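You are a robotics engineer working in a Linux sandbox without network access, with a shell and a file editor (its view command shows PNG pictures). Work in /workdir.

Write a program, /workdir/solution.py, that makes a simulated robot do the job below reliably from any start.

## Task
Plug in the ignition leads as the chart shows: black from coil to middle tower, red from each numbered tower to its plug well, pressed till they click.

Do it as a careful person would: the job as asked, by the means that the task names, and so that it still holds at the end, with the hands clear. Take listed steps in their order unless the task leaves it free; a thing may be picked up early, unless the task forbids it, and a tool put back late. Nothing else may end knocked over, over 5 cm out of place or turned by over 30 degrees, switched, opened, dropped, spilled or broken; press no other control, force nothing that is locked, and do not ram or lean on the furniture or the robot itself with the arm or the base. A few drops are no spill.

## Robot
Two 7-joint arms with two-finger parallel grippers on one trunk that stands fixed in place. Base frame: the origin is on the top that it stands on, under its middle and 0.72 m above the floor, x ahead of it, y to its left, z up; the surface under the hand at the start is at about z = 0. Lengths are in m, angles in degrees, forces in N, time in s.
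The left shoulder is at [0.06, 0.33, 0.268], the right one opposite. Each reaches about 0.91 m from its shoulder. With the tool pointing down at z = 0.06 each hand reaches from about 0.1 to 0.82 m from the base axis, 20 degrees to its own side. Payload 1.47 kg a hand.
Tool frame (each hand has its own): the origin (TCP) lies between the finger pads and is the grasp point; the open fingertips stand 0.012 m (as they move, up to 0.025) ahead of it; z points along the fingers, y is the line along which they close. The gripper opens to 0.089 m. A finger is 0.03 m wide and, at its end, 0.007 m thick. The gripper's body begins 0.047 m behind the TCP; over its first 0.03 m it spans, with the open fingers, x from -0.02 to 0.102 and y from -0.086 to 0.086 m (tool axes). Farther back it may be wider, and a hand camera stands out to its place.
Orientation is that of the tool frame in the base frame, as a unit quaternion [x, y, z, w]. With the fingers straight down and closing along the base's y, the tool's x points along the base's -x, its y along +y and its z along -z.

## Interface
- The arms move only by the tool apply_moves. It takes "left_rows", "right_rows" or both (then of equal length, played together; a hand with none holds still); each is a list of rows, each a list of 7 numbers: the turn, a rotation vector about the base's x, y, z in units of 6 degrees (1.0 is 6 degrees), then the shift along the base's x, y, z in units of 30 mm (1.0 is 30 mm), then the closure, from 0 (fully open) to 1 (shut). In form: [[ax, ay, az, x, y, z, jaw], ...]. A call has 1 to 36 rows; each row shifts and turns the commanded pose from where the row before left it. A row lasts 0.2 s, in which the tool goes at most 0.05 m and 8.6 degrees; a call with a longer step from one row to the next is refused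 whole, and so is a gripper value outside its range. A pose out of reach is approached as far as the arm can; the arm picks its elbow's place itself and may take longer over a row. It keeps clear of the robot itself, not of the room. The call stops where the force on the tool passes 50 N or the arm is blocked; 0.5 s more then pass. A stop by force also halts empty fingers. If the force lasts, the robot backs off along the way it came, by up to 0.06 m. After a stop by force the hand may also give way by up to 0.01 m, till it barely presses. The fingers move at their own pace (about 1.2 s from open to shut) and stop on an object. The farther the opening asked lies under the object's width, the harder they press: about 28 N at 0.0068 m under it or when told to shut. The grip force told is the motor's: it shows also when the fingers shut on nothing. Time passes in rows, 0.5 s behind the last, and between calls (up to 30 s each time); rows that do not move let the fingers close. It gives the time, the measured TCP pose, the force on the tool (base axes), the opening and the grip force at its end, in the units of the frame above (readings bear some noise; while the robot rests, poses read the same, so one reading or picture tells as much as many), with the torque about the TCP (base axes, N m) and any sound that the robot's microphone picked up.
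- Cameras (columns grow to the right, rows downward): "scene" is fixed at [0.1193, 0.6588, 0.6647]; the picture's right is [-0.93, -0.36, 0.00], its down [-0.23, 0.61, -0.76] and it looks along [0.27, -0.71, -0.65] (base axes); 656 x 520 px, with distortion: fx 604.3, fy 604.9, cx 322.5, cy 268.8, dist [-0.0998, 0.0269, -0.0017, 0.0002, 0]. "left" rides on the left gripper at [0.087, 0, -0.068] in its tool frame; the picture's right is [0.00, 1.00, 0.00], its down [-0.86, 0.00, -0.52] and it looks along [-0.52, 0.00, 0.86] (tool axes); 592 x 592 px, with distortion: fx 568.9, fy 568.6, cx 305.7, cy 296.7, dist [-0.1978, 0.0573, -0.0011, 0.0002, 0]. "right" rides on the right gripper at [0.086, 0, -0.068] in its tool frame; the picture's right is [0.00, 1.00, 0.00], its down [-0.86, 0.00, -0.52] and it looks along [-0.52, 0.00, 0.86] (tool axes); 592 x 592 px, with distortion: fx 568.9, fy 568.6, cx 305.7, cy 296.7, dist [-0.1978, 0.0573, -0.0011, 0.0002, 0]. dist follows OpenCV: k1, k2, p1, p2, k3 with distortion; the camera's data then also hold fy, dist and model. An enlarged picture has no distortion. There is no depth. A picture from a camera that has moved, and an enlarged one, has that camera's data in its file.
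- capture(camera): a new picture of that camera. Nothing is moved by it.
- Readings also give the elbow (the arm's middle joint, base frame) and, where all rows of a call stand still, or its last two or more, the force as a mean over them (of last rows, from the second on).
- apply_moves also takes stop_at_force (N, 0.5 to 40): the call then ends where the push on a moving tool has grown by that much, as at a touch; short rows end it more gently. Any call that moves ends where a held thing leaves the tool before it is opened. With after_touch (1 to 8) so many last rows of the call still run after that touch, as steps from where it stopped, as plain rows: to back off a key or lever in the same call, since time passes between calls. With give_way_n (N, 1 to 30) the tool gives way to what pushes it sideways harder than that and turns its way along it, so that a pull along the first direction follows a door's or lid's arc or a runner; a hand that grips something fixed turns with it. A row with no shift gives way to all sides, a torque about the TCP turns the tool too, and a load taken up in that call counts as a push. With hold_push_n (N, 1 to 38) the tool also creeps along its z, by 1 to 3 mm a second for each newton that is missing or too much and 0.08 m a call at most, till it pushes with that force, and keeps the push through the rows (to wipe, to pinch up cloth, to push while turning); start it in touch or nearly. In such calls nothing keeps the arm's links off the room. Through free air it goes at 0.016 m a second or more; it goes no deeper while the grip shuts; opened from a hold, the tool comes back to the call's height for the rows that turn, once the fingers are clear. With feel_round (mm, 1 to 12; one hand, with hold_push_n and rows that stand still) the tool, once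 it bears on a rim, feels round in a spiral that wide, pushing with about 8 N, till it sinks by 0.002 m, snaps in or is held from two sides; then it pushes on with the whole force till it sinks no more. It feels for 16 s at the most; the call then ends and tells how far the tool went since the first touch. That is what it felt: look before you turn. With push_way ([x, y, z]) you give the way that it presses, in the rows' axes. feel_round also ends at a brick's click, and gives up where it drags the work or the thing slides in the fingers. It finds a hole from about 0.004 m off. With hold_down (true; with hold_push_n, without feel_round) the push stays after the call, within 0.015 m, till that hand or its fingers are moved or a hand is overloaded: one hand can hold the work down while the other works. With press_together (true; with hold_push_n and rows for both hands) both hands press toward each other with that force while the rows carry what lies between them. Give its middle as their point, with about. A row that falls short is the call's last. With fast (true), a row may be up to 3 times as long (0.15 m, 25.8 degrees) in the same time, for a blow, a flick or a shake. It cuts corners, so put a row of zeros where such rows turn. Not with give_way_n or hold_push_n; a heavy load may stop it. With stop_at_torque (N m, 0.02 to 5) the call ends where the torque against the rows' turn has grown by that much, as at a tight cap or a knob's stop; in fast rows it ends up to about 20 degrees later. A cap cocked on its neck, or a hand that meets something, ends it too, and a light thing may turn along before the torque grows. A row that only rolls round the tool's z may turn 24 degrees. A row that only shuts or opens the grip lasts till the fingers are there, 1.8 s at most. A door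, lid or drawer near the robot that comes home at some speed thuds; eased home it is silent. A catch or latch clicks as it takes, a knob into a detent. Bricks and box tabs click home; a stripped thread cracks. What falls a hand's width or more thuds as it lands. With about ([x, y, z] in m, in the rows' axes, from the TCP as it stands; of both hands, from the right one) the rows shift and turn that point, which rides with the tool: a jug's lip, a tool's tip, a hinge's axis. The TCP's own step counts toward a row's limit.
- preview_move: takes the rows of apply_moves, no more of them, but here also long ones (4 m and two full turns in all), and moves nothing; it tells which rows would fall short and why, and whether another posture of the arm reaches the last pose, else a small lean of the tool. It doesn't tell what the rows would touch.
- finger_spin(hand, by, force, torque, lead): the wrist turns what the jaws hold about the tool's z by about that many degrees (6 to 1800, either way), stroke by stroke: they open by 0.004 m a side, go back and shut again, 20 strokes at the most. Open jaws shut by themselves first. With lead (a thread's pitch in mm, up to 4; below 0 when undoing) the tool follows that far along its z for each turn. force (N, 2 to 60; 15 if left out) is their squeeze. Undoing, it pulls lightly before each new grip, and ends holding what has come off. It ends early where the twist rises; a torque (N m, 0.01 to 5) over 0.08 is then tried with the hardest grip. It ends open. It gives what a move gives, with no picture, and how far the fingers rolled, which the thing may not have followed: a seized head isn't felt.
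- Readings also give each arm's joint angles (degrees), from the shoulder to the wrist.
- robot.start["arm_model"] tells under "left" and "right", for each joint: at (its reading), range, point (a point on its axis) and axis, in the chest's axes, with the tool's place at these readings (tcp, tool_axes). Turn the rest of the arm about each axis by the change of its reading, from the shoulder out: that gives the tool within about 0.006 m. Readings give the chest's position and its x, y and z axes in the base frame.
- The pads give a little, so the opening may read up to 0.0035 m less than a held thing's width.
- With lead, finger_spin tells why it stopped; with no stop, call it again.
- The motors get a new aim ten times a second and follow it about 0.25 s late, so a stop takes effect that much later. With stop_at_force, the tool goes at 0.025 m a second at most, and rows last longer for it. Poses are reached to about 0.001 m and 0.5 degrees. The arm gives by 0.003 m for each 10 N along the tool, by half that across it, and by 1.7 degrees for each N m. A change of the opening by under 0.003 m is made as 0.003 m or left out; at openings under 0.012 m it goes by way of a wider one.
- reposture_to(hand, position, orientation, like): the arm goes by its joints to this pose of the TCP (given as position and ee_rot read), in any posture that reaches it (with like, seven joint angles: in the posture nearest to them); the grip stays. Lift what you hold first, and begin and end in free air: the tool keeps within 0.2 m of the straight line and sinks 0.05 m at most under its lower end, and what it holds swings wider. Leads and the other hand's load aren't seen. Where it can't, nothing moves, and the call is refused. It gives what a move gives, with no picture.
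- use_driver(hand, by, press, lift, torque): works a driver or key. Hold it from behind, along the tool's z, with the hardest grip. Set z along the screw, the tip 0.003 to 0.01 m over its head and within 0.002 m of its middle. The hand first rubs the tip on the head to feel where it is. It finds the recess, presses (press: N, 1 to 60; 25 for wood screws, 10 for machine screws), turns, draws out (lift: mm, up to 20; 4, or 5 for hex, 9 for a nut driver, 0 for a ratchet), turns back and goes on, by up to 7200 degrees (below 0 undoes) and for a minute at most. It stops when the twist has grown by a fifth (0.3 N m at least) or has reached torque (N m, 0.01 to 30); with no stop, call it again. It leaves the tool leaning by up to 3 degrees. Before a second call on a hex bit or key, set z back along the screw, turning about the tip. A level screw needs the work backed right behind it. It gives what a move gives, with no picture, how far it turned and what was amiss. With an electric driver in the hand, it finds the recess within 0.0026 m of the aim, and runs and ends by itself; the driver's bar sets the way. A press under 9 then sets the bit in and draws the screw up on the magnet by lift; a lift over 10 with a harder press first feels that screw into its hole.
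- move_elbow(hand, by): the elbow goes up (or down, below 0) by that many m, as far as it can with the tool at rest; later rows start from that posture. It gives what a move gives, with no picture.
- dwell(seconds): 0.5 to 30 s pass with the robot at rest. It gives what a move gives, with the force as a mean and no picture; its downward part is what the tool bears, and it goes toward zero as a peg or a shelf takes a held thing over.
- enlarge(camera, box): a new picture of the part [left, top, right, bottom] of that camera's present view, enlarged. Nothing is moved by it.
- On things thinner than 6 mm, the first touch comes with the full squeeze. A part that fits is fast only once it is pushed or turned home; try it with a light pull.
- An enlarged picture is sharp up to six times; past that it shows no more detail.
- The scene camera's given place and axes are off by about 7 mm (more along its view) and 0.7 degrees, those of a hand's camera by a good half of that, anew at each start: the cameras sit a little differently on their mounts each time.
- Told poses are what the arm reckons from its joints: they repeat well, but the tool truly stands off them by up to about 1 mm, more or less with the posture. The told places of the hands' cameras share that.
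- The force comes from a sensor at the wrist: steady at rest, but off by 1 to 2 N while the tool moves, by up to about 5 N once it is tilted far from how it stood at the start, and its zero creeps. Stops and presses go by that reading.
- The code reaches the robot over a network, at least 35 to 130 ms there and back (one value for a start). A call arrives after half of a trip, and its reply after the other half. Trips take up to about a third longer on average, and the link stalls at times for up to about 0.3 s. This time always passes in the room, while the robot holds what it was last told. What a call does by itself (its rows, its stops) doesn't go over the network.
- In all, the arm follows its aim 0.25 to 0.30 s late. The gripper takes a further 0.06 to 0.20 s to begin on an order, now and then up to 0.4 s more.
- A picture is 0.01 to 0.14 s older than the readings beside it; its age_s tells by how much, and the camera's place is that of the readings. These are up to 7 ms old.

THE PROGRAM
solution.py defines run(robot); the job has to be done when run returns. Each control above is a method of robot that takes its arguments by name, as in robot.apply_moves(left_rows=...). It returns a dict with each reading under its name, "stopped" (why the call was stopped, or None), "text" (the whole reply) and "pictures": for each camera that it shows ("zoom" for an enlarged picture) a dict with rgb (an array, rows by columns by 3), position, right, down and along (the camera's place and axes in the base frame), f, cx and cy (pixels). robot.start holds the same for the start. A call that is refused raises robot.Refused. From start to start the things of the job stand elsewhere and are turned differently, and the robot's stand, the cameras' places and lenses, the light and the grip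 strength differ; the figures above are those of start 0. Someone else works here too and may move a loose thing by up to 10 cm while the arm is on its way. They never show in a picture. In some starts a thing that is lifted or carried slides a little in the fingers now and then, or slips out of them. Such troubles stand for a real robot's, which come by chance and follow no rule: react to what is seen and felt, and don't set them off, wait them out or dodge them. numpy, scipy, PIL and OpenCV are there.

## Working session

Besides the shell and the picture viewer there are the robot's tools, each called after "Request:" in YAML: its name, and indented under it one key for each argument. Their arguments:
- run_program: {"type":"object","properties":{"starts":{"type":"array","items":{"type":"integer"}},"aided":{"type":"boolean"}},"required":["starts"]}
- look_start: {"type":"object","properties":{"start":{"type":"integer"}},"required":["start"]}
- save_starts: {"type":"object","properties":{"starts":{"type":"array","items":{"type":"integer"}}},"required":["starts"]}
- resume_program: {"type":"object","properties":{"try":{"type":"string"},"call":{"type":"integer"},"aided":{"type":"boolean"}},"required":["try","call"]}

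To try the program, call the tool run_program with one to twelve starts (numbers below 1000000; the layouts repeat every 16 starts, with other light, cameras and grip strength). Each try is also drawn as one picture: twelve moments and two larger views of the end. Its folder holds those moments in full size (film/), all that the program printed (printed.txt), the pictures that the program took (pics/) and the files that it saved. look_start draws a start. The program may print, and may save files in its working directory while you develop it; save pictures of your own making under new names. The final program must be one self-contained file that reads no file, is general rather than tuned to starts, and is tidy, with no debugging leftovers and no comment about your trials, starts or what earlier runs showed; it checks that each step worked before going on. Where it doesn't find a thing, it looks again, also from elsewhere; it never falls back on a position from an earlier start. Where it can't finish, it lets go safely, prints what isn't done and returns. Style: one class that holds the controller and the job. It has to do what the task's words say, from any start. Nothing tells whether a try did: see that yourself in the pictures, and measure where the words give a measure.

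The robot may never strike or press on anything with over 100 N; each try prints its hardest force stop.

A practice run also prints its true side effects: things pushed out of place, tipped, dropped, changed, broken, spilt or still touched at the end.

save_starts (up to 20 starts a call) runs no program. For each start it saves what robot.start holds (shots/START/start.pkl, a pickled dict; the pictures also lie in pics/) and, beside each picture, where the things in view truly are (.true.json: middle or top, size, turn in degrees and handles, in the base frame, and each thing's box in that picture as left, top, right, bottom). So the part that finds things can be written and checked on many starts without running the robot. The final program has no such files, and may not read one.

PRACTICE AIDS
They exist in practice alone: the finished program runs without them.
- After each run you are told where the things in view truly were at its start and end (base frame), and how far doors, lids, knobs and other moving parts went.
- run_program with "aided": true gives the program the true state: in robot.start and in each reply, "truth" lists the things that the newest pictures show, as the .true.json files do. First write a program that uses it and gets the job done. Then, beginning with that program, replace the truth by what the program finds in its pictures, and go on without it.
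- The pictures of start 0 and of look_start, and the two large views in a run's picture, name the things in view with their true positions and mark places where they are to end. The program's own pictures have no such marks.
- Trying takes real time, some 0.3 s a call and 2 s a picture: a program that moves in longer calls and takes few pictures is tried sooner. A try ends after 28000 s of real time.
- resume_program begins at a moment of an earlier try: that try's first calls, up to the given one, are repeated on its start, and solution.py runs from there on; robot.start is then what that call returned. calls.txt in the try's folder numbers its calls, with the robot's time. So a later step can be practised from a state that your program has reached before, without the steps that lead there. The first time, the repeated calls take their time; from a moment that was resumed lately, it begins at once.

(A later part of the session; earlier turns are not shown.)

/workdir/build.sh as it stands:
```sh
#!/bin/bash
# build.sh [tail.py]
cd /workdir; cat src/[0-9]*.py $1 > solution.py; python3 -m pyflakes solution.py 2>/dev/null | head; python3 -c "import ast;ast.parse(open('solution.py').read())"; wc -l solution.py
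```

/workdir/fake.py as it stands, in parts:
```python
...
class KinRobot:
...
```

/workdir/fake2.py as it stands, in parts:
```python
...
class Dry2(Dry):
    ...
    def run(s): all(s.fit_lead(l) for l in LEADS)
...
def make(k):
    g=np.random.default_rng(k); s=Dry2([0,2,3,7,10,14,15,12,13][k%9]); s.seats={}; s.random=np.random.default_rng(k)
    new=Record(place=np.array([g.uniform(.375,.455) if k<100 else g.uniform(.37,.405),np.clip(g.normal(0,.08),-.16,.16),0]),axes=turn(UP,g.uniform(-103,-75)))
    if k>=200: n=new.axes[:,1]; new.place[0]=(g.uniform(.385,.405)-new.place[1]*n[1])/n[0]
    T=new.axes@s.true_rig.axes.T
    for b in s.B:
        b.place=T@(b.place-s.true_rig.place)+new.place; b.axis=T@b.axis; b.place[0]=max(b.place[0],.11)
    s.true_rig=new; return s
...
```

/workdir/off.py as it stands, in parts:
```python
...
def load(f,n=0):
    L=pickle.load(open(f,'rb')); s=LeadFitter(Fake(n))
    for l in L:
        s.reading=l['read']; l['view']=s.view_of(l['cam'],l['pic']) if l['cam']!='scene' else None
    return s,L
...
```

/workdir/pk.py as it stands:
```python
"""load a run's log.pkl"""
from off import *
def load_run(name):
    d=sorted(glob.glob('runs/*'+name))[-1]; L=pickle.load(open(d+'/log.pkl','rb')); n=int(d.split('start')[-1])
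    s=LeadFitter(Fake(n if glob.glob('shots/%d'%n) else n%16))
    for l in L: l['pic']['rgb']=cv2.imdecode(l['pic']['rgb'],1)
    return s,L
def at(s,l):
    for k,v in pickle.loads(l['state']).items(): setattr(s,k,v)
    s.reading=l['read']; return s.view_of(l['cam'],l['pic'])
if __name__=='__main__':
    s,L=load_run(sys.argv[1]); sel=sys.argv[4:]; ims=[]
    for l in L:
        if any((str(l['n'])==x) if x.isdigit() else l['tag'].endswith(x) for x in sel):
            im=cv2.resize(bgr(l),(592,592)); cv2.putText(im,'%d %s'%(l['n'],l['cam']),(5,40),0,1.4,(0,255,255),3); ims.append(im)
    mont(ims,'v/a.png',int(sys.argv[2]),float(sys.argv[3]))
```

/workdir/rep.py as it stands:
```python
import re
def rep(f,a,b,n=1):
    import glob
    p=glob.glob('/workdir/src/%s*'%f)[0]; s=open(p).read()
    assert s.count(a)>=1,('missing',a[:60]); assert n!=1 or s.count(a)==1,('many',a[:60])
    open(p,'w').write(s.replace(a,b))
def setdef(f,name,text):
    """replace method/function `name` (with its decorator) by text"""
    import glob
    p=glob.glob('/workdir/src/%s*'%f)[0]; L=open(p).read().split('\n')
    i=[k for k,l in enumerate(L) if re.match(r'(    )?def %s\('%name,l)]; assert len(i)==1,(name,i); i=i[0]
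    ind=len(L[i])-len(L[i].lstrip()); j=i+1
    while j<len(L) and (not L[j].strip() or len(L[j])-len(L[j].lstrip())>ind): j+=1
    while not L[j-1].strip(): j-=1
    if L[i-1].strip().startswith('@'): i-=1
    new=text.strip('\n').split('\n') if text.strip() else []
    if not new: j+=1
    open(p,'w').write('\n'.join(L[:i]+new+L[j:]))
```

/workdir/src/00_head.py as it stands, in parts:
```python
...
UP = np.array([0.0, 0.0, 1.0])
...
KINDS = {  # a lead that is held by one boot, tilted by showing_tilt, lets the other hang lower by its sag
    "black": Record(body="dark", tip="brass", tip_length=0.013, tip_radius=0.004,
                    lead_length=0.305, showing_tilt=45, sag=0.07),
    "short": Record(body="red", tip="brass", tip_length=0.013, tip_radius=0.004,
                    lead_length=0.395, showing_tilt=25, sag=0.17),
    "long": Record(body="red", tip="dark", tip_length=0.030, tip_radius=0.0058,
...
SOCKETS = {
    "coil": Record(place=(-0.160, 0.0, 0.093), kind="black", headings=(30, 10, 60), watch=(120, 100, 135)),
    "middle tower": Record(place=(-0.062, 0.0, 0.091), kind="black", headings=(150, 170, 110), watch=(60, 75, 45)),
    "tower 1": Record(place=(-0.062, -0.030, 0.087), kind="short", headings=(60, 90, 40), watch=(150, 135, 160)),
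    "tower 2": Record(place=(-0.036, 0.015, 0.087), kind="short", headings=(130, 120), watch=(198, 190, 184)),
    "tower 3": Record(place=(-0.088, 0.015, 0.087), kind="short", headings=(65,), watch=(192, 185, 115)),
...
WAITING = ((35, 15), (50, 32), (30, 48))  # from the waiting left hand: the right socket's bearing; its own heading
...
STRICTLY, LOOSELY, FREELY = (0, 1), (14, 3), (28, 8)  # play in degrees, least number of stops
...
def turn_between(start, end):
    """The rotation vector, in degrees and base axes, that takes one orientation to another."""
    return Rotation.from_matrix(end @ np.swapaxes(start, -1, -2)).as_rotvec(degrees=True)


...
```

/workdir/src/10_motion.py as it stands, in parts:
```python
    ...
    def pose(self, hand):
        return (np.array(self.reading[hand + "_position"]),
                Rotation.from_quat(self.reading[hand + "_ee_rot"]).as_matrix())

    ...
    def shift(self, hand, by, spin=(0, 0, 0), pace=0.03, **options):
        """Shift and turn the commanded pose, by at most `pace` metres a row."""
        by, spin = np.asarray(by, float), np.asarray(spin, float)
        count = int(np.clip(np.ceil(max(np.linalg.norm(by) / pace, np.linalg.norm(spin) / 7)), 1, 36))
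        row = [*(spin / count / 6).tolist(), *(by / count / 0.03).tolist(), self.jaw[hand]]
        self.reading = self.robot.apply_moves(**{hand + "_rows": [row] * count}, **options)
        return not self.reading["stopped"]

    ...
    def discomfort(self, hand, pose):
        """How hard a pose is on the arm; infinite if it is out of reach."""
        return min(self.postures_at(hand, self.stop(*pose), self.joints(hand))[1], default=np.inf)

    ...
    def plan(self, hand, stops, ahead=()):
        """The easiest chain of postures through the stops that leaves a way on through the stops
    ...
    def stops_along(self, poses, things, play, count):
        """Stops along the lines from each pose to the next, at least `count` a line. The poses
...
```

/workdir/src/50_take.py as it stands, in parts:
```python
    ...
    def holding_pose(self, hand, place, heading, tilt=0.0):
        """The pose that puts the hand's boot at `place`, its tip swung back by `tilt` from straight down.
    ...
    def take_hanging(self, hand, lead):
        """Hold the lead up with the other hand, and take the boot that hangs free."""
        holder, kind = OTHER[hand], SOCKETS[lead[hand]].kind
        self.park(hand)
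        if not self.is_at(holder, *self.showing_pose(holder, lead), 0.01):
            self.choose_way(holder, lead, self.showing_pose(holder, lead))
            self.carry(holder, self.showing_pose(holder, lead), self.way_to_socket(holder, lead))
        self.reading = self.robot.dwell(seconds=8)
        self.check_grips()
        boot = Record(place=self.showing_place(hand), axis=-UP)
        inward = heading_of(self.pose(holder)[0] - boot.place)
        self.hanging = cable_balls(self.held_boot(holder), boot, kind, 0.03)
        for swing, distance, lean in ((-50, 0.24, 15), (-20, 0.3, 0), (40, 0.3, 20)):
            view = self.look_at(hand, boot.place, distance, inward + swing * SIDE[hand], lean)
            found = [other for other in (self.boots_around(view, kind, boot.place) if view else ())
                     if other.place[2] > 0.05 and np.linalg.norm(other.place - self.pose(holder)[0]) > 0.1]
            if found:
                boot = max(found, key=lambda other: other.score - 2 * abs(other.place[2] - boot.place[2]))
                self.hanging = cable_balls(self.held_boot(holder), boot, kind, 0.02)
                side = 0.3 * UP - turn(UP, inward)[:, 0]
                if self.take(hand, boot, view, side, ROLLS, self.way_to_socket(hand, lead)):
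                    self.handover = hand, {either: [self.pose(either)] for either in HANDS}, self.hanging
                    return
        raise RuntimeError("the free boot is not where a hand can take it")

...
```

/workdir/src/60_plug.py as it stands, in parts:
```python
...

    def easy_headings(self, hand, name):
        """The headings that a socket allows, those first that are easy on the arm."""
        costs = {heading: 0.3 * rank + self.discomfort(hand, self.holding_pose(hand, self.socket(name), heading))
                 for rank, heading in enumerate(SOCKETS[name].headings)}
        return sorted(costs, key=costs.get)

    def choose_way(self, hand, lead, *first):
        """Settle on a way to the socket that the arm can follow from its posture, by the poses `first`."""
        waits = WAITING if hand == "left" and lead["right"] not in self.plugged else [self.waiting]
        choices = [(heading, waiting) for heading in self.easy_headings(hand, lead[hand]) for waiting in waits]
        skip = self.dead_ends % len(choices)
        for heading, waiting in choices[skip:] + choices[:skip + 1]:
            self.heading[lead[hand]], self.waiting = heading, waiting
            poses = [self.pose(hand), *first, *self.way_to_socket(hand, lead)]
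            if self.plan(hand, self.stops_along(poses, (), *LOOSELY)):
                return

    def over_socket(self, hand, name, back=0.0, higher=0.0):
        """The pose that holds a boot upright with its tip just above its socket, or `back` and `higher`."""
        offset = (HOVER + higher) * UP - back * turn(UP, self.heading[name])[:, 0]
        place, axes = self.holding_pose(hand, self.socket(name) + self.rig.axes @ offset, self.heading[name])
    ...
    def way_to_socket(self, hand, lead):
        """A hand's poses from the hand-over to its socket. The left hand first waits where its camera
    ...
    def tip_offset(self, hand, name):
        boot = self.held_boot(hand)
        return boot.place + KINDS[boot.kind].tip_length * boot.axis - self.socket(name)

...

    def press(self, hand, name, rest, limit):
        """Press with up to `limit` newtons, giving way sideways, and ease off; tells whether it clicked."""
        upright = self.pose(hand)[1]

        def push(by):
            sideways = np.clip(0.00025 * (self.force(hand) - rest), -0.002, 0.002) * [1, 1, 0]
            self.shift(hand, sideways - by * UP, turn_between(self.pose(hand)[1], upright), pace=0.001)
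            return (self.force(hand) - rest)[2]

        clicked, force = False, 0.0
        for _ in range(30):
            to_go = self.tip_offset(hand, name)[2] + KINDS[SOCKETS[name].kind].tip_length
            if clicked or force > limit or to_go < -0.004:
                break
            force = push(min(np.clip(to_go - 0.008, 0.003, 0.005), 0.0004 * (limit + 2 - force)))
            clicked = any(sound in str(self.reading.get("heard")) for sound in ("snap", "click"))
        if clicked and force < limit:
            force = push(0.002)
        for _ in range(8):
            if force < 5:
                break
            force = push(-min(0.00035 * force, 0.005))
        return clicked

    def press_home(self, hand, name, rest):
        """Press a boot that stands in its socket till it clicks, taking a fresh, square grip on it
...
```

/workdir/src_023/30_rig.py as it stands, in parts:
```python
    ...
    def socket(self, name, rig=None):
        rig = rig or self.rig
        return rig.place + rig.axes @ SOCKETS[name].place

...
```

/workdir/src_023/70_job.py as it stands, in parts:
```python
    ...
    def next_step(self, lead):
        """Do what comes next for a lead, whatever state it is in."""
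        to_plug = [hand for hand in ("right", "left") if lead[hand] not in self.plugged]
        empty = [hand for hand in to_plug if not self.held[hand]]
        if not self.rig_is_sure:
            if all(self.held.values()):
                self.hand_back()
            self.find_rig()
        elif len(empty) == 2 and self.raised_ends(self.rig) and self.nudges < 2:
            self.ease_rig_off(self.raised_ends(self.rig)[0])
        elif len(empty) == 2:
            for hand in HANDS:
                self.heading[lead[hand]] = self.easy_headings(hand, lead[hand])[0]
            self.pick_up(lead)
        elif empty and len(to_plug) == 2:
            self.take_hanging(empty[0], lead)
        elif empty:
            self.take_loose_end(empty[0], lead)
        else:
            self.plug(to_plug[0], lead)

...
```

```bash
cd /workdir && cat > t_head.py <<'E'
from pk import *
import re,collections
S=collections.defaultdict(list)
for d in sorted(glob.glob('runs/0[12][0-9]_start*')):
    if int(d[5:8])<int(sys.argv[1]): continue
    try: L=pickle.load(open(d+'/log.pkl','rb'))
    except Exception as e: continue
    T=open(d+'/log.txt').read().splitlines()
    for i,l in enumerate(T):
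        m=re.search(r'^ *(\d+) +\d+ +> aim (\w+) (.*)',l)
        if not m: continue
        n=int(m.group(1)); e=[x for x in L if n<x['n']<=n+2]
        if not e: continue
        h=pickle.loads(e[0]['state']).get('heading',{}).get(m.group(3).strip())
        seg=[]
        for x in T[i+1:]:
            if '> aim' in x or 'let_go' in x: break
            seg.append(x)
        seg='\n'.join(seg)
        S[m.group(3).strip(),h].append((d[5:8]+'_'+d.split('start')[1],'went since' in seg,'< press False' in seg,'TROUBLE' in seg))
for k in sorted(S,key=str):
    v=S[k]; print(k,len(v),'feel',[x[0] for x in v if x[1]],'stall',[x[0] for x in v if x[2]],'TROUBLE',[x[0] for x in v if x[3]])
E
python3 t_head.py 19
```

```text
('coil', 10) 9 feel ['022_203', '022_219'] stall ['019_7'] TROUBLE ['019_7']
('coil', 30) 50 feel ['019_6', '024_226'] stall [] TROUBLE []
('middle tower', 150) 56 feel ['019_6'] stall ['020_2', '020_31', '021_103'] TROUBLE ['020_31']
('middle tower', 170) 4 feel [] stall ['020_16', '024_304'] TROUBLE []
('tower 1', 60) 34 feel ['019_4', '024_226', '024_302'] stall [] TROUBLE []
('tower 1', 90) 19 feel [] stall [] TROUBLE ['020_31']
('tower 2', 130) 54 feel [] stall ['019_7'] TROUBLE ['020_19']
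('tower 3', 65) 66 feel ['019_6', '019_6', '019_6', '019_6', '019_6', '019_6', '019_6', '020_2', '020_23', '020_23', '020_23', '020_23', '020_23', '020_24'] stall ['019_8', '020_2', '020_23'] TROUBLE ['019_6', '019_6', '019_6', '019_6', '019_6', '019_6', '019_6', '019_8', '020_23', '020_23', '020_23', '020_23', '020_24']
('tower 3', 80) 12 feel ['024_300', '024_300', '024_300', '024_300', '024_300', '024_300', '024_300', '024_300', '024_301', '024_301', '024_312', '024_312'] stall ['024_312'] TROUBLE ['024_300', '024_300', '024_300', '024_300', '024_300', '024_300', '024_300', '024_300', '024_301', '024_312']
('well 1', 100) 48 feel ['019_12', '021_102'] stall [] TROUBLE []
('well 1', 80) 5 feel [] stall [] TROUBLE []
('well 2', 100) 41 feel ['019_7'] stall [] TROUBLE ['020_26']
('well 2', 75) 14 feel ['020_2', '020_24'] stall [] TROUBLE []
('well 3', 130) 40 feel ['019_1', '019_11', '019_6', '019_6', '021_102', '022_203', '024_300'] stall ['019_0', '019_6'] TROUBLE ['019_6']
('well 3', 155) 20 feel [] stall [] TROUBLE []
```

```bash
cd /workdir && cat tail.py mk.py; nproc
```

```text
# ======================================================= DEV TAIL
import pickle,time,traceback
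np.set_printoptions(suppress=True,linewidth=250,precision=1)
def true_boots(T):
    out=[];C=[(np.array(c),t['name']) for t in T or () if 'corners' in t and 'lead' in t['name'] for c in t['corners']]
    for t in T or ():
        if 'boot' in t['name'] and C:
            c=np.array(t['centre']); want=.032 if 'long' in t['name'] else .0232; e,n=min(C,key=lambda e:abs(np.linalg.norm(e[0]-c)-want))
            if np.linalg.norm(e-c)>.04: continue
            d=unit(c-e); k='long' if 'long' in t['name'] else 'black' if 'coil' in n else 'short'
            out.append(Record(kind=k,place=c+d*(.003 if k=='long' else .0115),axis=d))
    return out
class Spy:
    def __init__(r,robot): r.r=robot; r.start=robot.start; r.Refused=robot.Refused; r.truth=robot.start.get('truth'); r.pics=[]; r.n=0; r.f=open('log.txt','w'); r.last=robot.start; r.stack=[]
    def say(r,*a): print('%3d %5.0f'%(r.n,r.last['clock']),*a,file=r.f,flush=True)
    def __getattr__(r,name):
        def call(**k):
            try: o=getattr(r.r,name)(**k)
            except r.Refused as e: r.say('REFUSED',name,k.get('hand'),np.round(k.get('like',0)),str(e)[:60],'/'.join(r.stack)); raise
            r.n+=1
            if name in('capture','enlarge'):
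                r.truth=o.get('truth'); p=dict(o['pictures']['zoom' if name=='enlarge' else k['camera']])
                p['rgb']=cv2.imencode('.png',p['rgb'])[1]
                r.pics.append(dict(n=r.n,tag='/'.join(r.stack),cam=k['camera'],pic=p,truth=r.truth,read={a:b for a,b in r.last.items() if a not in('pictures','truth')},state=pickle.dumps({a:getattr(r.s,a) for a in('held','mount','table_colour','rig','plugged','heading')})))
            else:
                r.last=o; h=k.get('hand') or ('left' if 'left_rows' in k else 'right')
                x=[l for l in o['text'].split('\n') if not l.startswith(('left_','right_','chest','clock','left joints','right joints','truth','stops so far'))]
                r.say('  .',name[:5],h,np.array(o[h+'_position'])*1000,'F',np.array(o[h+'_wrist_force']),'w %.1f/%.1f'%(o['left_width']*1000,o['right_width']*1000),np.round(o[h+'_joint angles']).astype(int),r.stack[-1:])
                if x and 'changed by as much' not in str(x): r.say('NOTE',h,r.stack[-1:],str(x)[:230])
            return o
        return call
class Dev(LeadFitter):
    def press_home(s,hand,name,rest):
        o=super().press_home(hand,name,rest)
        if s.robot.truth:
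            t=s.tip_showing(hand,name)
            s.robot.say(' seat',name,'tip %.1f'%(t*1000),[(b.place-s.socket(name))*1000 for b in true_boots(s.robot.truth) if np.linalg.norm(b.place-s.socket(name))<.02])
        return o
    def fault(s,name,phase,hand):
        if (name,phase) in s.faults:
            s.faults.remove((name,phase)); s.robot.say('TROUBLE FAULT',name,phase,hand)
            if phase=='lost': s.rig_is_sure=False; raise RuntimeError('lost')
            if phase=='lay': s.lay_down([l for l in LEADS if name in l.values()][0]); raise RuntimeError('laid')
            s.set_opening(hand,.03); s.reading=s.robot.dwell(seconds=2); s.set_opening(hand,0); s.check_grips(); raise RuntimeError('fault')
    def bring_to_socket(s,hand,lead):
        s.fault(lead[hand],'wait',hand)
        super().bring_to_socket(hand,lead)
        s.fault(lead[hand],'over',hand); s.fault(lead[hand],'other',OTHER[hand]); s.fault(lead[hand],'lay',hand); s.fault(lead[hand],'lost',hand)
    def fit_lead(s,lead):
        assert super().fit_lead(lead),'lead failed'
        return True
    def take_hanging(s,hand,lead):
        if (lead['left'],'show') in s.faults:
            h=OTHER[hand]; s.park(hand); s.carry(h,s.showing_pose(h,lead)); s.fault(lead['left'],'show',h)
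        super().take_hanging(hand,lead)
    def enter(s,hand,name):
        o=super().enter(hand,name); s.fault(name,'in',hand); return o
    def spot_rig(s,views):
        o=super().spot_rig(views)
        if s.rig: s.robot.say(' spot_rig off',o and '%.1f'%(1000*max(np.linalg.norm(s.socket(n,o)-s.socket(n)) for n in SOCKETS)))
        return o
    def see_held(s,hand,own,side):
        b=super().see_held(hand,own,side); s.robot.say(' held',s.scores[-3:],s.err(b,own.place-b.place)); return b
    scores=[]
    def err(s,b,deep):
        B=true_boots(s.robot.truth)
        if not B: return ''
        t=min(B,key=lambda t:np.linalg.norm(t.place-b.place)); F=frame_of(b.axis,deep)
        return 'err(ax,lat,deep) %s ang %s'%((b.place-t.place)@F*1000,np.degrees((b.axis-t.axis)@F)[1:])
    def fit_boot(s,views,boot,deep,*a,**k):
        b=super().fit_boot(views,boot,deep,*a,**k)
        s.scores.append(round(float(b.score),2))
        if s.robot.stack[-1] not in('lying_boots','boots_around','aim'): s.robot.say(' fit',len(views),b.kind,b.place*1000,b.axis*100,'%.2f'%b.score,s.err(b,views[-1 if 'take' in s.robot.stack else 0].place-b.place))
        return b
def traced(name):
    f=getattr(Dev,name)
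    def g(s,*a,**k):
        r=s.robot; quiet=name in('lying_boots','boots_around','look_at','park','carry','fit_rig','approach','let_go','survey','tip_showing','press','check_rig','watch','bring_to_socket','enter')
        if not quiet: r.say('>',name,*[x for x in a if isinstance(x,str)])
        r.stack.append(name)
        try: o=f(s,*a,**k)
        except RuntimeError as e:
            if not getattr(e,'said',0): r.say('TROUBLE',e,'/'.join(r.stack)); e.said=1
            raise
        finally: r.stack.pop()
        if name=='aim':
            h=a[0]; g=s.held[h]; T=[t for t in r.truth or () if 'rig' in t['name']]
            r.say(' aim',getattr(s,'last_aim',''),'grip',(g.place-GRIP.place)@frame_of(GRIP.axis,GRIP_SIDE)*1000,'piv %.1f'%np.degrees(g.axis@GRIP_SIDE),'rig',s.rig.place*1000,'%.1f'%heading_of(s.rig.axes[:,0]),T and (T[0]['centre'],T[0]['yaw']))
        elif name in('lying_boots','boots_around'): r.say(' ',name,[(b.kind,(b.place*1000).round().astype(int).tolist(),round(float(b.score),2)) for b in o])
        elif name=='fit_rig': r.say(' fit_rig',o and (o.place*1000,round(heading_of(o.axes[:,0]),2)),{h:m*1000 for h,m in s.mount.items()} if k else '')
        elif name=='look_at' and o is None: r.say(' NO LOOK',a[0],r.stack)
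        elif name in('press_home','take','approach','enter','press'): r.say(' <',name,o)
        return o
    setattr(Dev,name,g)
for _n in 'find_rig enter press watch bring_to_socket check_sockets unplug survey fit_rig pick_up take_hanging take approach plug aim press_home lying_boots boots_around look_at park carry tip_showing let_go tidy take_loose lay_down check_rig check_seats take_loose_end ease_rig_off hand_back'.split():
    if hasattr(Dev,_n): traced(_n)
def run(robot):
    r=Spy(robot); s=r.s=Dev(r); s.faults=list(FAULTS.get(tuple(np.round(robot.start['pictures']['scene']['position'],3).tolist()),())); t=time.time()
    try: s.run()
    except Exception: r.say(traceback.format_exc()); print(traceback.format_exc()[-600:])
    finally: pickle.dump(r.pics,open('log.pkl','wb')); print('plugged',len(s.plugged),'real %.0f s'%(time.time()-t))

FAULTS={}
"""mk.py '25:coil/wait,tower 3/over;...' -> builds solution.py with dev tail and faults"""
import sys,pickle,numpy as np,os
F={}
for part in filter(None,(sys.argv[1] if len(sys.argv)>1 else '').split(';')):
    n,f=part.split(':'); s=pickle.load(open('shots/%d/start.pkl'%int(n),'rb'))
    k=tuple(np.round(s['pictures']['scene']['position'],3).tolist()); assert k not in F,n
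    full=lambda a:{'m':'middle tower','c':'coil'}.get(a) or {'t':'tower ','w':'well '}[a[0]]+a[1]
    F[k]=[(full(x.split('/')[0]),x.split('/')[1]) for x in f.split(',')]
open('tail.py','w').write(open('dev.py').read()+'\nFAULTS=%r\n'%F); os.system('./build.sh tail.py')
2
```

```bash
cd /workdir && cat > fake3.py <<'E'
"""dry runs on the real layouts: refusals, elbow folds, headings"""
from fake2 import *
def one(k):
    s=Dry2(k%16) if k<100 else make(k); s.seats={}; s.random=np.random.default_rng(k); t=time.time()
    with contextlib.redirect_stdout(io.StringIO()): s.run()
    fold=sum(q[3]>=167 for h,q in s.robot.log)
    return '%d %s calls %d ref %d fold %d seat %d %s %s %ds'%(k,'ok' if len(s.plugged)==8 else 'FAIL',s.robot.n,s.notes.count('~'),fold,max([q[3] for q in s.seats.values()],default=0),list(s.heading.values()),''.join(n for n in s.notes if n[0]=='<' or '!' in n)[:100],time.time()-t)
if __name__=='__main__':
    for o in Pool(2).imap(one,eval(sys.argv[1])): print(o,flush=True)
E
timeout 575 python3 fake3.py '[2,18,34,4,20,7,23,8,13,0]'
```

```text
2 ok calls 196 ref 0 fold 0 seat 161 [30, 150, 65, 155, 130, 100, 60, 100]  74s
18 ok calls 197 ref 0 fold 1 seat 155 [30, 150, 65, 155, 130, 100, 60, 80]  79s
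34 ok calls 201 ref 0 fold 2 seat 160 [30, 150, 65, 155, 130, 100, 60, 100]  73s
4 ok calls 223 ref 0 fold 5 seat 166 [30, 150, 65, 155, 130, 75, 60, 80] <the right hand did not get down to the b> 98s
20 ok calls 225 ref 0 fold 2 seat 160 [30, 150, 65, 155, 130, 75, 60, 80] <the right hand did not get down to the b> 81s
7 ok calls 206 ref 1 fold 3 seat 159 [30, 150, 65, 130, 130, 100, 60, 80]  78s
23 ok calls 201 ref 2 fold 0 seat 155 [30, 150, 65, 155, 130, 100, 60, 100]  76s
8 ok calls 187 ref 1 fold 2 seat 158 [30, 150, 65, 155, 130, 75, 60, 100]  71s
13 ok calls 206 ref 1 fold 2 seat 163 [30, 150, 65, 130, 130, 100, 90, 100]  83s
0 ok calls 202 ref 0 fold 0 seat 155 [30, 170, 65, 130, 130, 100, 90, 100]  82s
```

```bash
cd /workdir && python3 - <<'E'
from rep import *
setdef('60','easy_headings','''
    def easiest_heading(self, hand, name):
        """Of the headings that a socket allows, the one that is easiest on the arm."""
        return min((0.3 * rank + self.discomfort(hand, self.holding_pose(hand, self.socket(name), heading)), heading)
                   for rank, heading in enumerate(SOCKETS[name].headings))[1]
''')
setdef('60','choose_way','''
    def choose_way(self, hand, lead, *first):
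        """Settle on the way to the socket that is easiest from the arm's posture, by the poses `first`;
        after each dead end, on the next best."""
        name, ways = lead[hand], []
        waits = WAITING if hand == "left" and lead["right"] not in self.plugged else [self.waiting]
        for rank, heading in enumerate(SOCKETS[name].headings):
            for waiting_rank, waiting in enumerate(waits):
                self.heading[name], self.waiting = heading, waiting
                poses = [self.pose(hand), *first, *self.way_to_socket(hand, lead)]
                route = self.plan(hand, self.stops_along(poses, (), *LOOSELY))
                ways.append((not route, (route.cost if route else 0) + 0.8 * rank + waiting_rank, heading, waiting))
        self.heading[name], self.waiting = sorted(ways)[self.dead_ends % len(ways)][2:]
''')
rep('70','self.easy_headings(hand, lead[hand])[0]','self.easiest_heading(hand, lead[hand])')
setdef('60','press','''
    def press(self, hand, name, rest, limit):
        """Press with up to `limit` newtons, giving way sideways, and ease off; tells whether it clicked."""
        upright, clicked, force = self.pose(hand)[1], False, 0.0

        def push(by):
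            nonlocal clicked, force
            sideways = np.clip(0.00025 * (self.force(hand) - rest), -0.002, 0.002) * [1, 1, 0]
            self.shift(hand, sideways - by * UP, turn_between(self.pose(hand)[1], upright), pace=0.001)
            clicked |= any(sound in str(self.reading.get("heard")) for sound in ("snap", "click"))
            force = (self.force(hand) - rest)[2]

        for _ in range(30):
            to_go = self.tip_offset(hand, name)[2] + KINDS[SOCKETS[name].kind].tip_length
            if clicked or force > limit or to_go < -0.004:
                break
            push(min(np.clip(to_go - 0.008, 0.003, 0.005), 0.0004 * (limit + 2 - force)))
        if clicked and force < limit:
            push(0.002)
        for _ in range(8):
            if force < 5:
                break
            push(-min(0.00035 * force, 0.005))
        return clicked
''')
s=open('dev.py').read()
s=s.replace("; t=time.time()\n    try: s.run()","; t=time.time()\n    for a,b in s.faults:\n        if b[0]=='h': SOCKETS[a].headings=(int(b[1:]),)\n        if b[0]=='W': globals()['WAITING']=(WAITING[int(b[1:])],)\n    try: s.run()")
open('dev.py','w').write(s)
E
grep -n easy_headings src/* *.py | grep -v solution; python3 mk.py; timeout 575 python3 fake3.py '[2,18,34,4,20,7,13,0]'
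```

```text
t_t4.py:6:            s.heading[name]=s.easy_headings(hand,name)[0]; o=[]
1520 solution.py
2 ok calls 204 ref 0 fold 0 seat 156 [10, 170, 65, 155, 120, 100, 60, 100]  105s
18 ok calls 208 ref 0 fold 0 seat 156 [30, 170, 65, 155, 120, 100, 60, 80]  111s
34 ok calls 198 ref 0 fold 0 seat 154 [10, 170, 65, 155, 130, 75, 60, 80]  102s
4 ok calls 232 ref 0 fold 1 seat 166 [30, 170, 65, 155, 120, 75, 60, 80] <the right hand did not get down to the b> 117s
20 ok calls 217 ref 0 fold 0 seat 158 [30, 170, 65, 155, 120, 75, 60, 80] <the right hand did not get down to the b> 117s
7 ok calls 215 ref 0 fold 1 seat 155 [30, 150, 65, 155, 120, 100, 90, 80]  99s
13 ok calls 212 ref 0 fold 1 seat 163 [30, 170, 65, 155, 130, 100, 90, 100]  110s
0 ok calls 191 ref 0 fold 2 seat 161 [30, 170, 65, 155, 130, 100, 40, 100]  114s
```

```bash
cd /workdir && python3 - <<'E'
from rep import *
setdef('60','easiest_heading','''
    def easy_headings(self, hand, name):
        """The headings that a socket allows, those first that are easy on the arm."""
        costs = {heading: 0.3 * rank + self.discomfort(hand, self.holding_pose(hand, self.socket(name), heading))
                 for rank, heading in enumerate(SOCKETS[name].headings)}
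        return sorted(costs, key=costs.get)
''')
rep('60','for rank, heading in enumerate(SOCKETS[name].headings):\n            for waiting_rank','for rank, heading in enumerate(self.easy_headings(hand, name)):\n            for waiting_rank')
rep('60','(route.cost if route else 0) + 0.8 * rank + waiting_rank, heading, waiting))','(route.cost if route else 0) + 2 * (rank + waiting_rank), heading, waiting))')
rep('70','self.easiest_heading(hand, lead[hand])','self.easy_headings(hand, lead[hand])[0]')
rep('00','headings=(60, 90, 40)','headings=(60, 90, 45)')
E
python3 mk.py; ls shots | sort -n | tr '\n' ' '; timeout 500 python3 fake3.py '[2,18,34,4,7,0]'
```

```text
1521 solution.py
0 1 2 3 4 5 6 7 8 9 10 11 12 13 14 15 16 17 18 19 20 21 22 23 24 25 26 27 28 29 30 31 33 38 41 54 2 ok calls 199 ref 0 fold 0 seat 161 [30, 150, 65, 155, 130, 100, 60, 100]  111s
18 ok calls 193 ref 0 fold 0 seat 161 [30, 150, 65, 155, 130, 100, 60, 100]  104s
34 ok calls 201 ref 0 fold 0 seat 154 [10, 150, 65, 155, 130, 75, 60, 100]  108s
4 ok calls 227 ref 0 fold 2 seat 166 [30, 170, 65, 155, 130, 75, 60, 80] <the right hand did not get down to the b> 124s
7 ok calls 195 ref 0 fold 4 seat 154 [30, 150, 65, 130, 130, 100, 90, 100]  88s
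0 ok calls 209 ref 6 fold 15 seat 166 [30, 170, 65, 130, 130, 100, 90, 100]  98s
```

Request:
save_starts:
  starts: [400,401,403,405,406,410]

```text
shots/400: start.pkl, pics/000_scene.true.json, pics/000_right.true.json, pics/000_left.true.json
shots/401: start.pkl, pics/000_scene.true.json, pics/000_right.true.json, pics/000_left.true.json
shots/403: start.pkl, pics/000_scene.true.json, pics/000_right.true.json, pics/000_left.true.json
shots/405: start.pkl, pics/000_scene.true.json, pics/000_right.true.json, pics/000_left.true.json
shots/406: start.pkl, pics/000_scene.true.json, pics/000_right.true.json, pics/000_left.true.json
shots/410: start.pkl, pics/000_scene.true.json, pics/000_right.true.json, pics/000_left.true.json
```

```bash
cd /workdir && cat > t_f0.py <<'E'
from fake2 import *
import inspect
k=int(sys.argv[1]); s=Dry2(k%16) if k<100 else make(k); s.seats={}; s.random=np.random.default_rng(k)
put=KinRobot.put
def put2(r,h,q):
    o=put(r,h,q); who=[f.function for f in inspect.stack()[2:8] if f.function in('carry','approach','park','look_at','survey','take','let_go','plug','take_hanging','pick_up')]
    print(len(s.plugged),h,(o[h+'_position']*1000).round(),np.degrees(q).round(),who,s.notes.count('~')); return o
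KinRobot.put=put2
s.run()
E
python3 t_f0.py 0 > o1.txt; awk '{print NR": "$0}' o1.txt | grep -E '1(6[7-9]|70)\. ' | head -30
```

```text
2: 0 left [252. 170. 397.] [ 59. -60.   3. 141. -24.  84.  61.] ['survey', 'pick_up'] 0
4: 0 right [ 252. -170.  397.] [ 59. -60.   3. 141. -24.  84.  61.] ['survey', 'pick_up'] 0
6: 0 right [ 252. -170.  397.] [ 59. -60.   3. 141. -24.  84.  61.] ['take', 'take', 'pick_up'] 0
18: 0 left [291. 170. 227.] [ 13. -45.  17. 154.  16.  67. 108.] ['approach', 'approach', 'take', 'take'] 0
55: 2 left [252. 170. 397.] [ 36. -64.  14. 142.  -9.  78.  45.] ['survey', 'pick_up'] 0
56: 2 left [252. 170. 397.] [ 36. -64.  14. 142.  -9.  78.  45.] ['survey', 'pick_up'] 0
57: 2 right [ 252. -170.  397.] [ 79. -60.  -5. 140. -34.  92.  72.] ['survey', 'pick_up'] 0
58: 2 right [ 252. -170.  397.] [ 79. -60.  -5. 140. -34.  92.  72.] ['survey', 'pick_up'] 0
60: 2 right [ 252. -170.  397.] [ 79. -60.  -5. 140. -34.  92.  72.] ['take', 'take', 'pick_up'] 0
77: 2 right [ 318. -119.  209.] [  7. -58.  36. 168.  53.  41. 122.] ['carry', 'plug'] 0
78: 2 right [ 342. -122.  131.] [ -5. -42.  68. 167. 129.  14.  95.] ['carry', 'plug'] 0
84: 3 right [ 337. -125.  105.] [-12. -43.  77. 167. 139.  18.  89.] ['let_go', 'plug'] 0
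87: 3 right [ 300. -450.  300.] [ -72.   -6.   37.  113. -170.  -81. -149.] ['park', 'plug'] 0
100: 4 left [252. 170. 397.] [ 51. -61.   7. 142. -19.  81.  55.] ['survey', 'pick_up'] 0
101: 4 left [252. 170. 397.] [ 51. -61.   7. 142. -19.  81.  55.] ['survey', 'pick_up'] 0
104: 4 right [ 252. -170.  397.] [  64.  -29.    3.  120.  153.  -78. -109.] ['survey', 'pick_up'] 0
105: 4 right [ 252. -170.  397.] [  64.  -29.    3.  120.  153.  -78. -109.] ['survey', 'pick_up'] 0
107: 4 right [ 252. -170.  397.] [  64.  -29.    3.  120.  153.  -78. -109.] ['take', 'take', 'pick_up'] 0
155: 6 left [252. 170. 397.] [ 52. -61.   7. 141. -20.  82.  56.] ['survey', 'pick_up'] 0
156: 6 left [252. 170. 397.] [ 52. -61.   7. 141. -20.  82.  56.] ['survey', 'pick_up'] 0
157: 6 right [ 252. -170.  397.] [ 52. -61.   7. 141. -20.  82.  56.] ['survey', 'pick_up'] 0
158: 6 right [ 252. -170.  397.] [ 52. -61.   7. 141. -20.  82.  56.] ['survey', 'pick_up'] 0
160: 6 left [252. 170. 397.] [ 52. -61.   7. 141. -20.  82.  56.] ['take', 'take', 'pick_up'] 0
173: 6 right [ 284. -170.  207.] [   6.  -15.   -3.  144. -143.  -54. -109.] ['approach', 'approach', 'take', 'take'] 0
192: 7 left [340. 154. 174.] [ 10. -43.  19. 169.  52.  36. 119.] ['carry', 'plug'] 1
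193: 7 left [341. 148. 163.] [ 11. -40.  17. 170.  65.  34. 109.] ['carry', 'plug'] 1
194: 7 left [341. 148. 163.] [ 11. -40.  17. 170.  65.  34. 109.] ['carry', 'plug'] 2
195: 7 left [341. 148. 163.] [ 11. -40.  17. 170.  65.  34. 109.] ['carry', 'plug'] 3
196: 7 left [342. 145. 156.] [-10. -43.  36. 167.  75.  47. 104.] ['carry', 'plug'] 3
197: 7 left [342. 144. 154.] [ -7. -47.  40. 170.  80.  42. 108.] ['carry', 'plug'] 4
```

```bash
cd /workdir && sed -n 158,212p o1.txt | cut -c1-110
```

```text
6 right [ 252. -170.  397.] [ 52. -61.   7. 141. -20.  82.  56.] ['survey', 'pick_up'] 0
6 right [ 300. -450.  300.] [  5. -41. -27. 135.  -9.  88.  56.] ['park', 'pick_up'] 0
6 left [252. 170. 397.] [ 52. -61.   7. 141. -20.  82.  56.] ['take', 'take', 'pick_up'] 0
6 left [252.  90. 232.] [ 74. -23. -12. 137. -17.  78. 108.] ['approach', 'approach', 'take', 'take'] 0
6 left [239. 112.  78.] [ 96.  14. -31. 133. -13.  75. 159.] ['approach', 'approach', 'take', 'take'] 0
6 left [239. 112.  56.] [ 95.  18. -30. 134. -12.  72. 159.] ['take', 'take', 'pick_up'] 0
6 left [239. 112.  28.] [ 94.  23. -29. 134. -10.  67. 158.] ['take', 'take', 'pick_up'] 0
6 left [239. 112.  28.] [ 94.  23. -29. 134. -10.  67. 158.] ['take', 'take', 'pick_up'] 0
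6 left [239. 112.  78.] [ 96.  14. -31. 133. -13.  75. 159.] ['pick_up'] 0
6 left [252. 112. 174.] [ 76. -13. -18. 138. -15.  78. 137.] ['carry', 'take_hanging'] 0
6 left [264. 113. 270.] [ 52. -29.  -8. 136.   2.  80. 121.] ['carry', 'take_hanging'] 0
6 left [277. 113. 365.] [ 43. -42.  -8. 134.  13.  79. 115.] ['carry', 'take_hanging'] 0
6 right [ 324. -156.  283.] [ 28. -27.  -4. 134.  12.  80.  64.] ['look_at', 'look_at', 'take_hanging'] 0
6 right [ 324. -156.  283.] [ 28. -27.  -4. 134.  12.  80.  64.] ['take', 'take', 'take_hanging'] 0
6 right [ 555. -194.  357.] [ 17. -21.  -3. 139. -65.  13. -23.] ['approach', 'approach', 'take', 'take'] 0
6 right [ 284. -170.  207.] [   6.  -15.   -3.  144. -143.  -54. -109.] ['approach', 'approach', 'take', 'take
6 right [ 285. -149.  201.] [   7.  -14.   -0.  144. -141.  -51. -107.] ['take', 'take', 'take_hanging'] 0
6 right [ 286. -122.  194.] [  10.  -12.    3.  143. -139.  -48. -104.] ['take', 'take', 'take_hanging'] 0
6 right [ 286. -122.  194.] [  10.  -12.    3.  143. -139.  -48. -104.] ['take', 'take', 'take_hanging'] 0
6 right [319. -58. 163.] [  12.  -20.   24.  150. -137.  -14.  -47.] ['carry', 'plug'] 0
6 left [307. 143. 286.] [ 28. -44.  -6. 149.  22.  66. 103.] ['carry', 'plug'] 0
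6 right [330. -37. 152.] [  18.  -18.   27.  152. -140.    2.  -39.] ['carry', 'plug'] 0
6 right [341. -15. 142.] [ 27. -12.  31. 154. -91.  30. -47.] ['carry', 'plug'] 0
6 right [352.   6. 131.] [ 34.  -2.  28. 145. -75.  39. -56.] ['carry', 'plug'] 0
6 left [338. 172. 207.] [ 19. -38.  -7. 160.  34.  52.  88.] ['carry', 'plug'] 0
6 right [392.   6. 131.] [ 31.   2.  25. 141. -79.  37. -57.] ['plug'] 0
6 right [392.   6. 115.] [ 31.   4.  25. 141. -83.  38. -54.] ['plug'] 0
6 right [392.   6.  85.] [ 32.  10.  24. 140. -90.  39. -47.] ['plug'] 0
7 right [392.   6.  85.] [ 32.  10.  24. 140. -90.  39. -47.] ['let_go', 'plug'] 0
7 right [347.   6. 105.] [ 34.   2.  28. 145. -81.  40. -49.] ['let_go', 'plug'] 0
7 right [297.   6. 155.] [ 44.  -9.  29. 148. -66.  47. -56.] ['park', 'plug'] 0
7 right [297.   6. 320.] [ 42. -28.  29. 139. -41.  57. -73.] ['park', 'plug'] 0
7 right [ 300. -450.  300.] [  4. -40. -26. 135.  -8.  88.  55.] ['park', 'plug'] 0
7 left [339. 160. 185.] [  9. -35.   7. 161.  44.  50. 100.] ['carry', 'plug'] 0
7 left [340. 154. 174.] [ 10. -43.  19. 169.  52.  36. 119.] ['carry', 'plug'] 1
7 left [341. 148. 163.] [ 11. -40.  17. 170.  65.  34. 109.] ['carry', 'plug'] 1
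7 left [341. 148. 163.] [ 11. -40.  17. 170.  65.  34. 109.] ['carry', 'plug'] 2
7 left [341. 148. 163.] [ 11. -40.  17. 170.  65.  34. 109.] ['carry', 'plug'] 3
7 left [342. 145. 156.] [-10. -43.  36. 167.  75.  47. 104.] ['carry', 'plug'] 3
7 left [342. 144. 154.] [ -7. -47.  40. 170.  80.  42. 108.] ['carry', 'plug'] 4
7 left [342. 141. 150.] [ -7. -43.  37. 170.  86.  43.  94.] ['carry', 'plug'] 5
7 left [342. 140. 147.] [ 23. -34.  10. 170.  64.  24. 116.] ['carry', 'plug'] 5
7 left [343. 138. 144.] [  1. -25.  74. 167.  97. -18. 138.] ['carry', 'plug'] 6
7 left [382. 130. 141.] [ -5. -14.  68. 167.  69. -24. 163.] ['plug'] 6
7 left [382. 130. 125.] [-10.  -3.  73. 167.  65. -35. 164.] ['plug'] 6
7 left [382. 130. 112.] [-10.  10.  71. 166.  64. -47. 160.] ['plug'] 6
8 left [382. 130. 112.] [-10.  10.  71. 166.  64. -47. 160.] ['let_go', 'plug'] 6
8 left [365. 133. 120.] [-11.  -6.  77. 170.  66. -34. 169.] ['let_go', 'plug'] 6
8 left [254.  16. 141.] [ 28. -29.  40. 164.   5.  18.  45.] ['park'] 6
8 left [316. 141. 320.] [ 67. -51.   3. 158. -56.  71. -78.] ['park'] 6
8 left [349. 323. 289.] [ 35. -46. -11. 147. -32.  80. -12.] ['park'] 6
8 left [300. 450. 300.] [  4. -40. -26. 135.  -8.  88.  55.] ['park'] 6
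```

```bash
cd /workdir && python3 mk.py '400:c/h60,m/h110,t1/h45,t2/h120,w3/h90;401:c/h60,m/h110,t1/h45,t2/h120,w3/h90;403:m/h170,t1/h45,t2/h120,c/W1;405:m/h170,c/h60,t1/h45,c/W2;406:m/h110,t2/h120,w3/h90;410:m/h170,t1/h45,t2/h120'
```

```text
1521 solution.py
```

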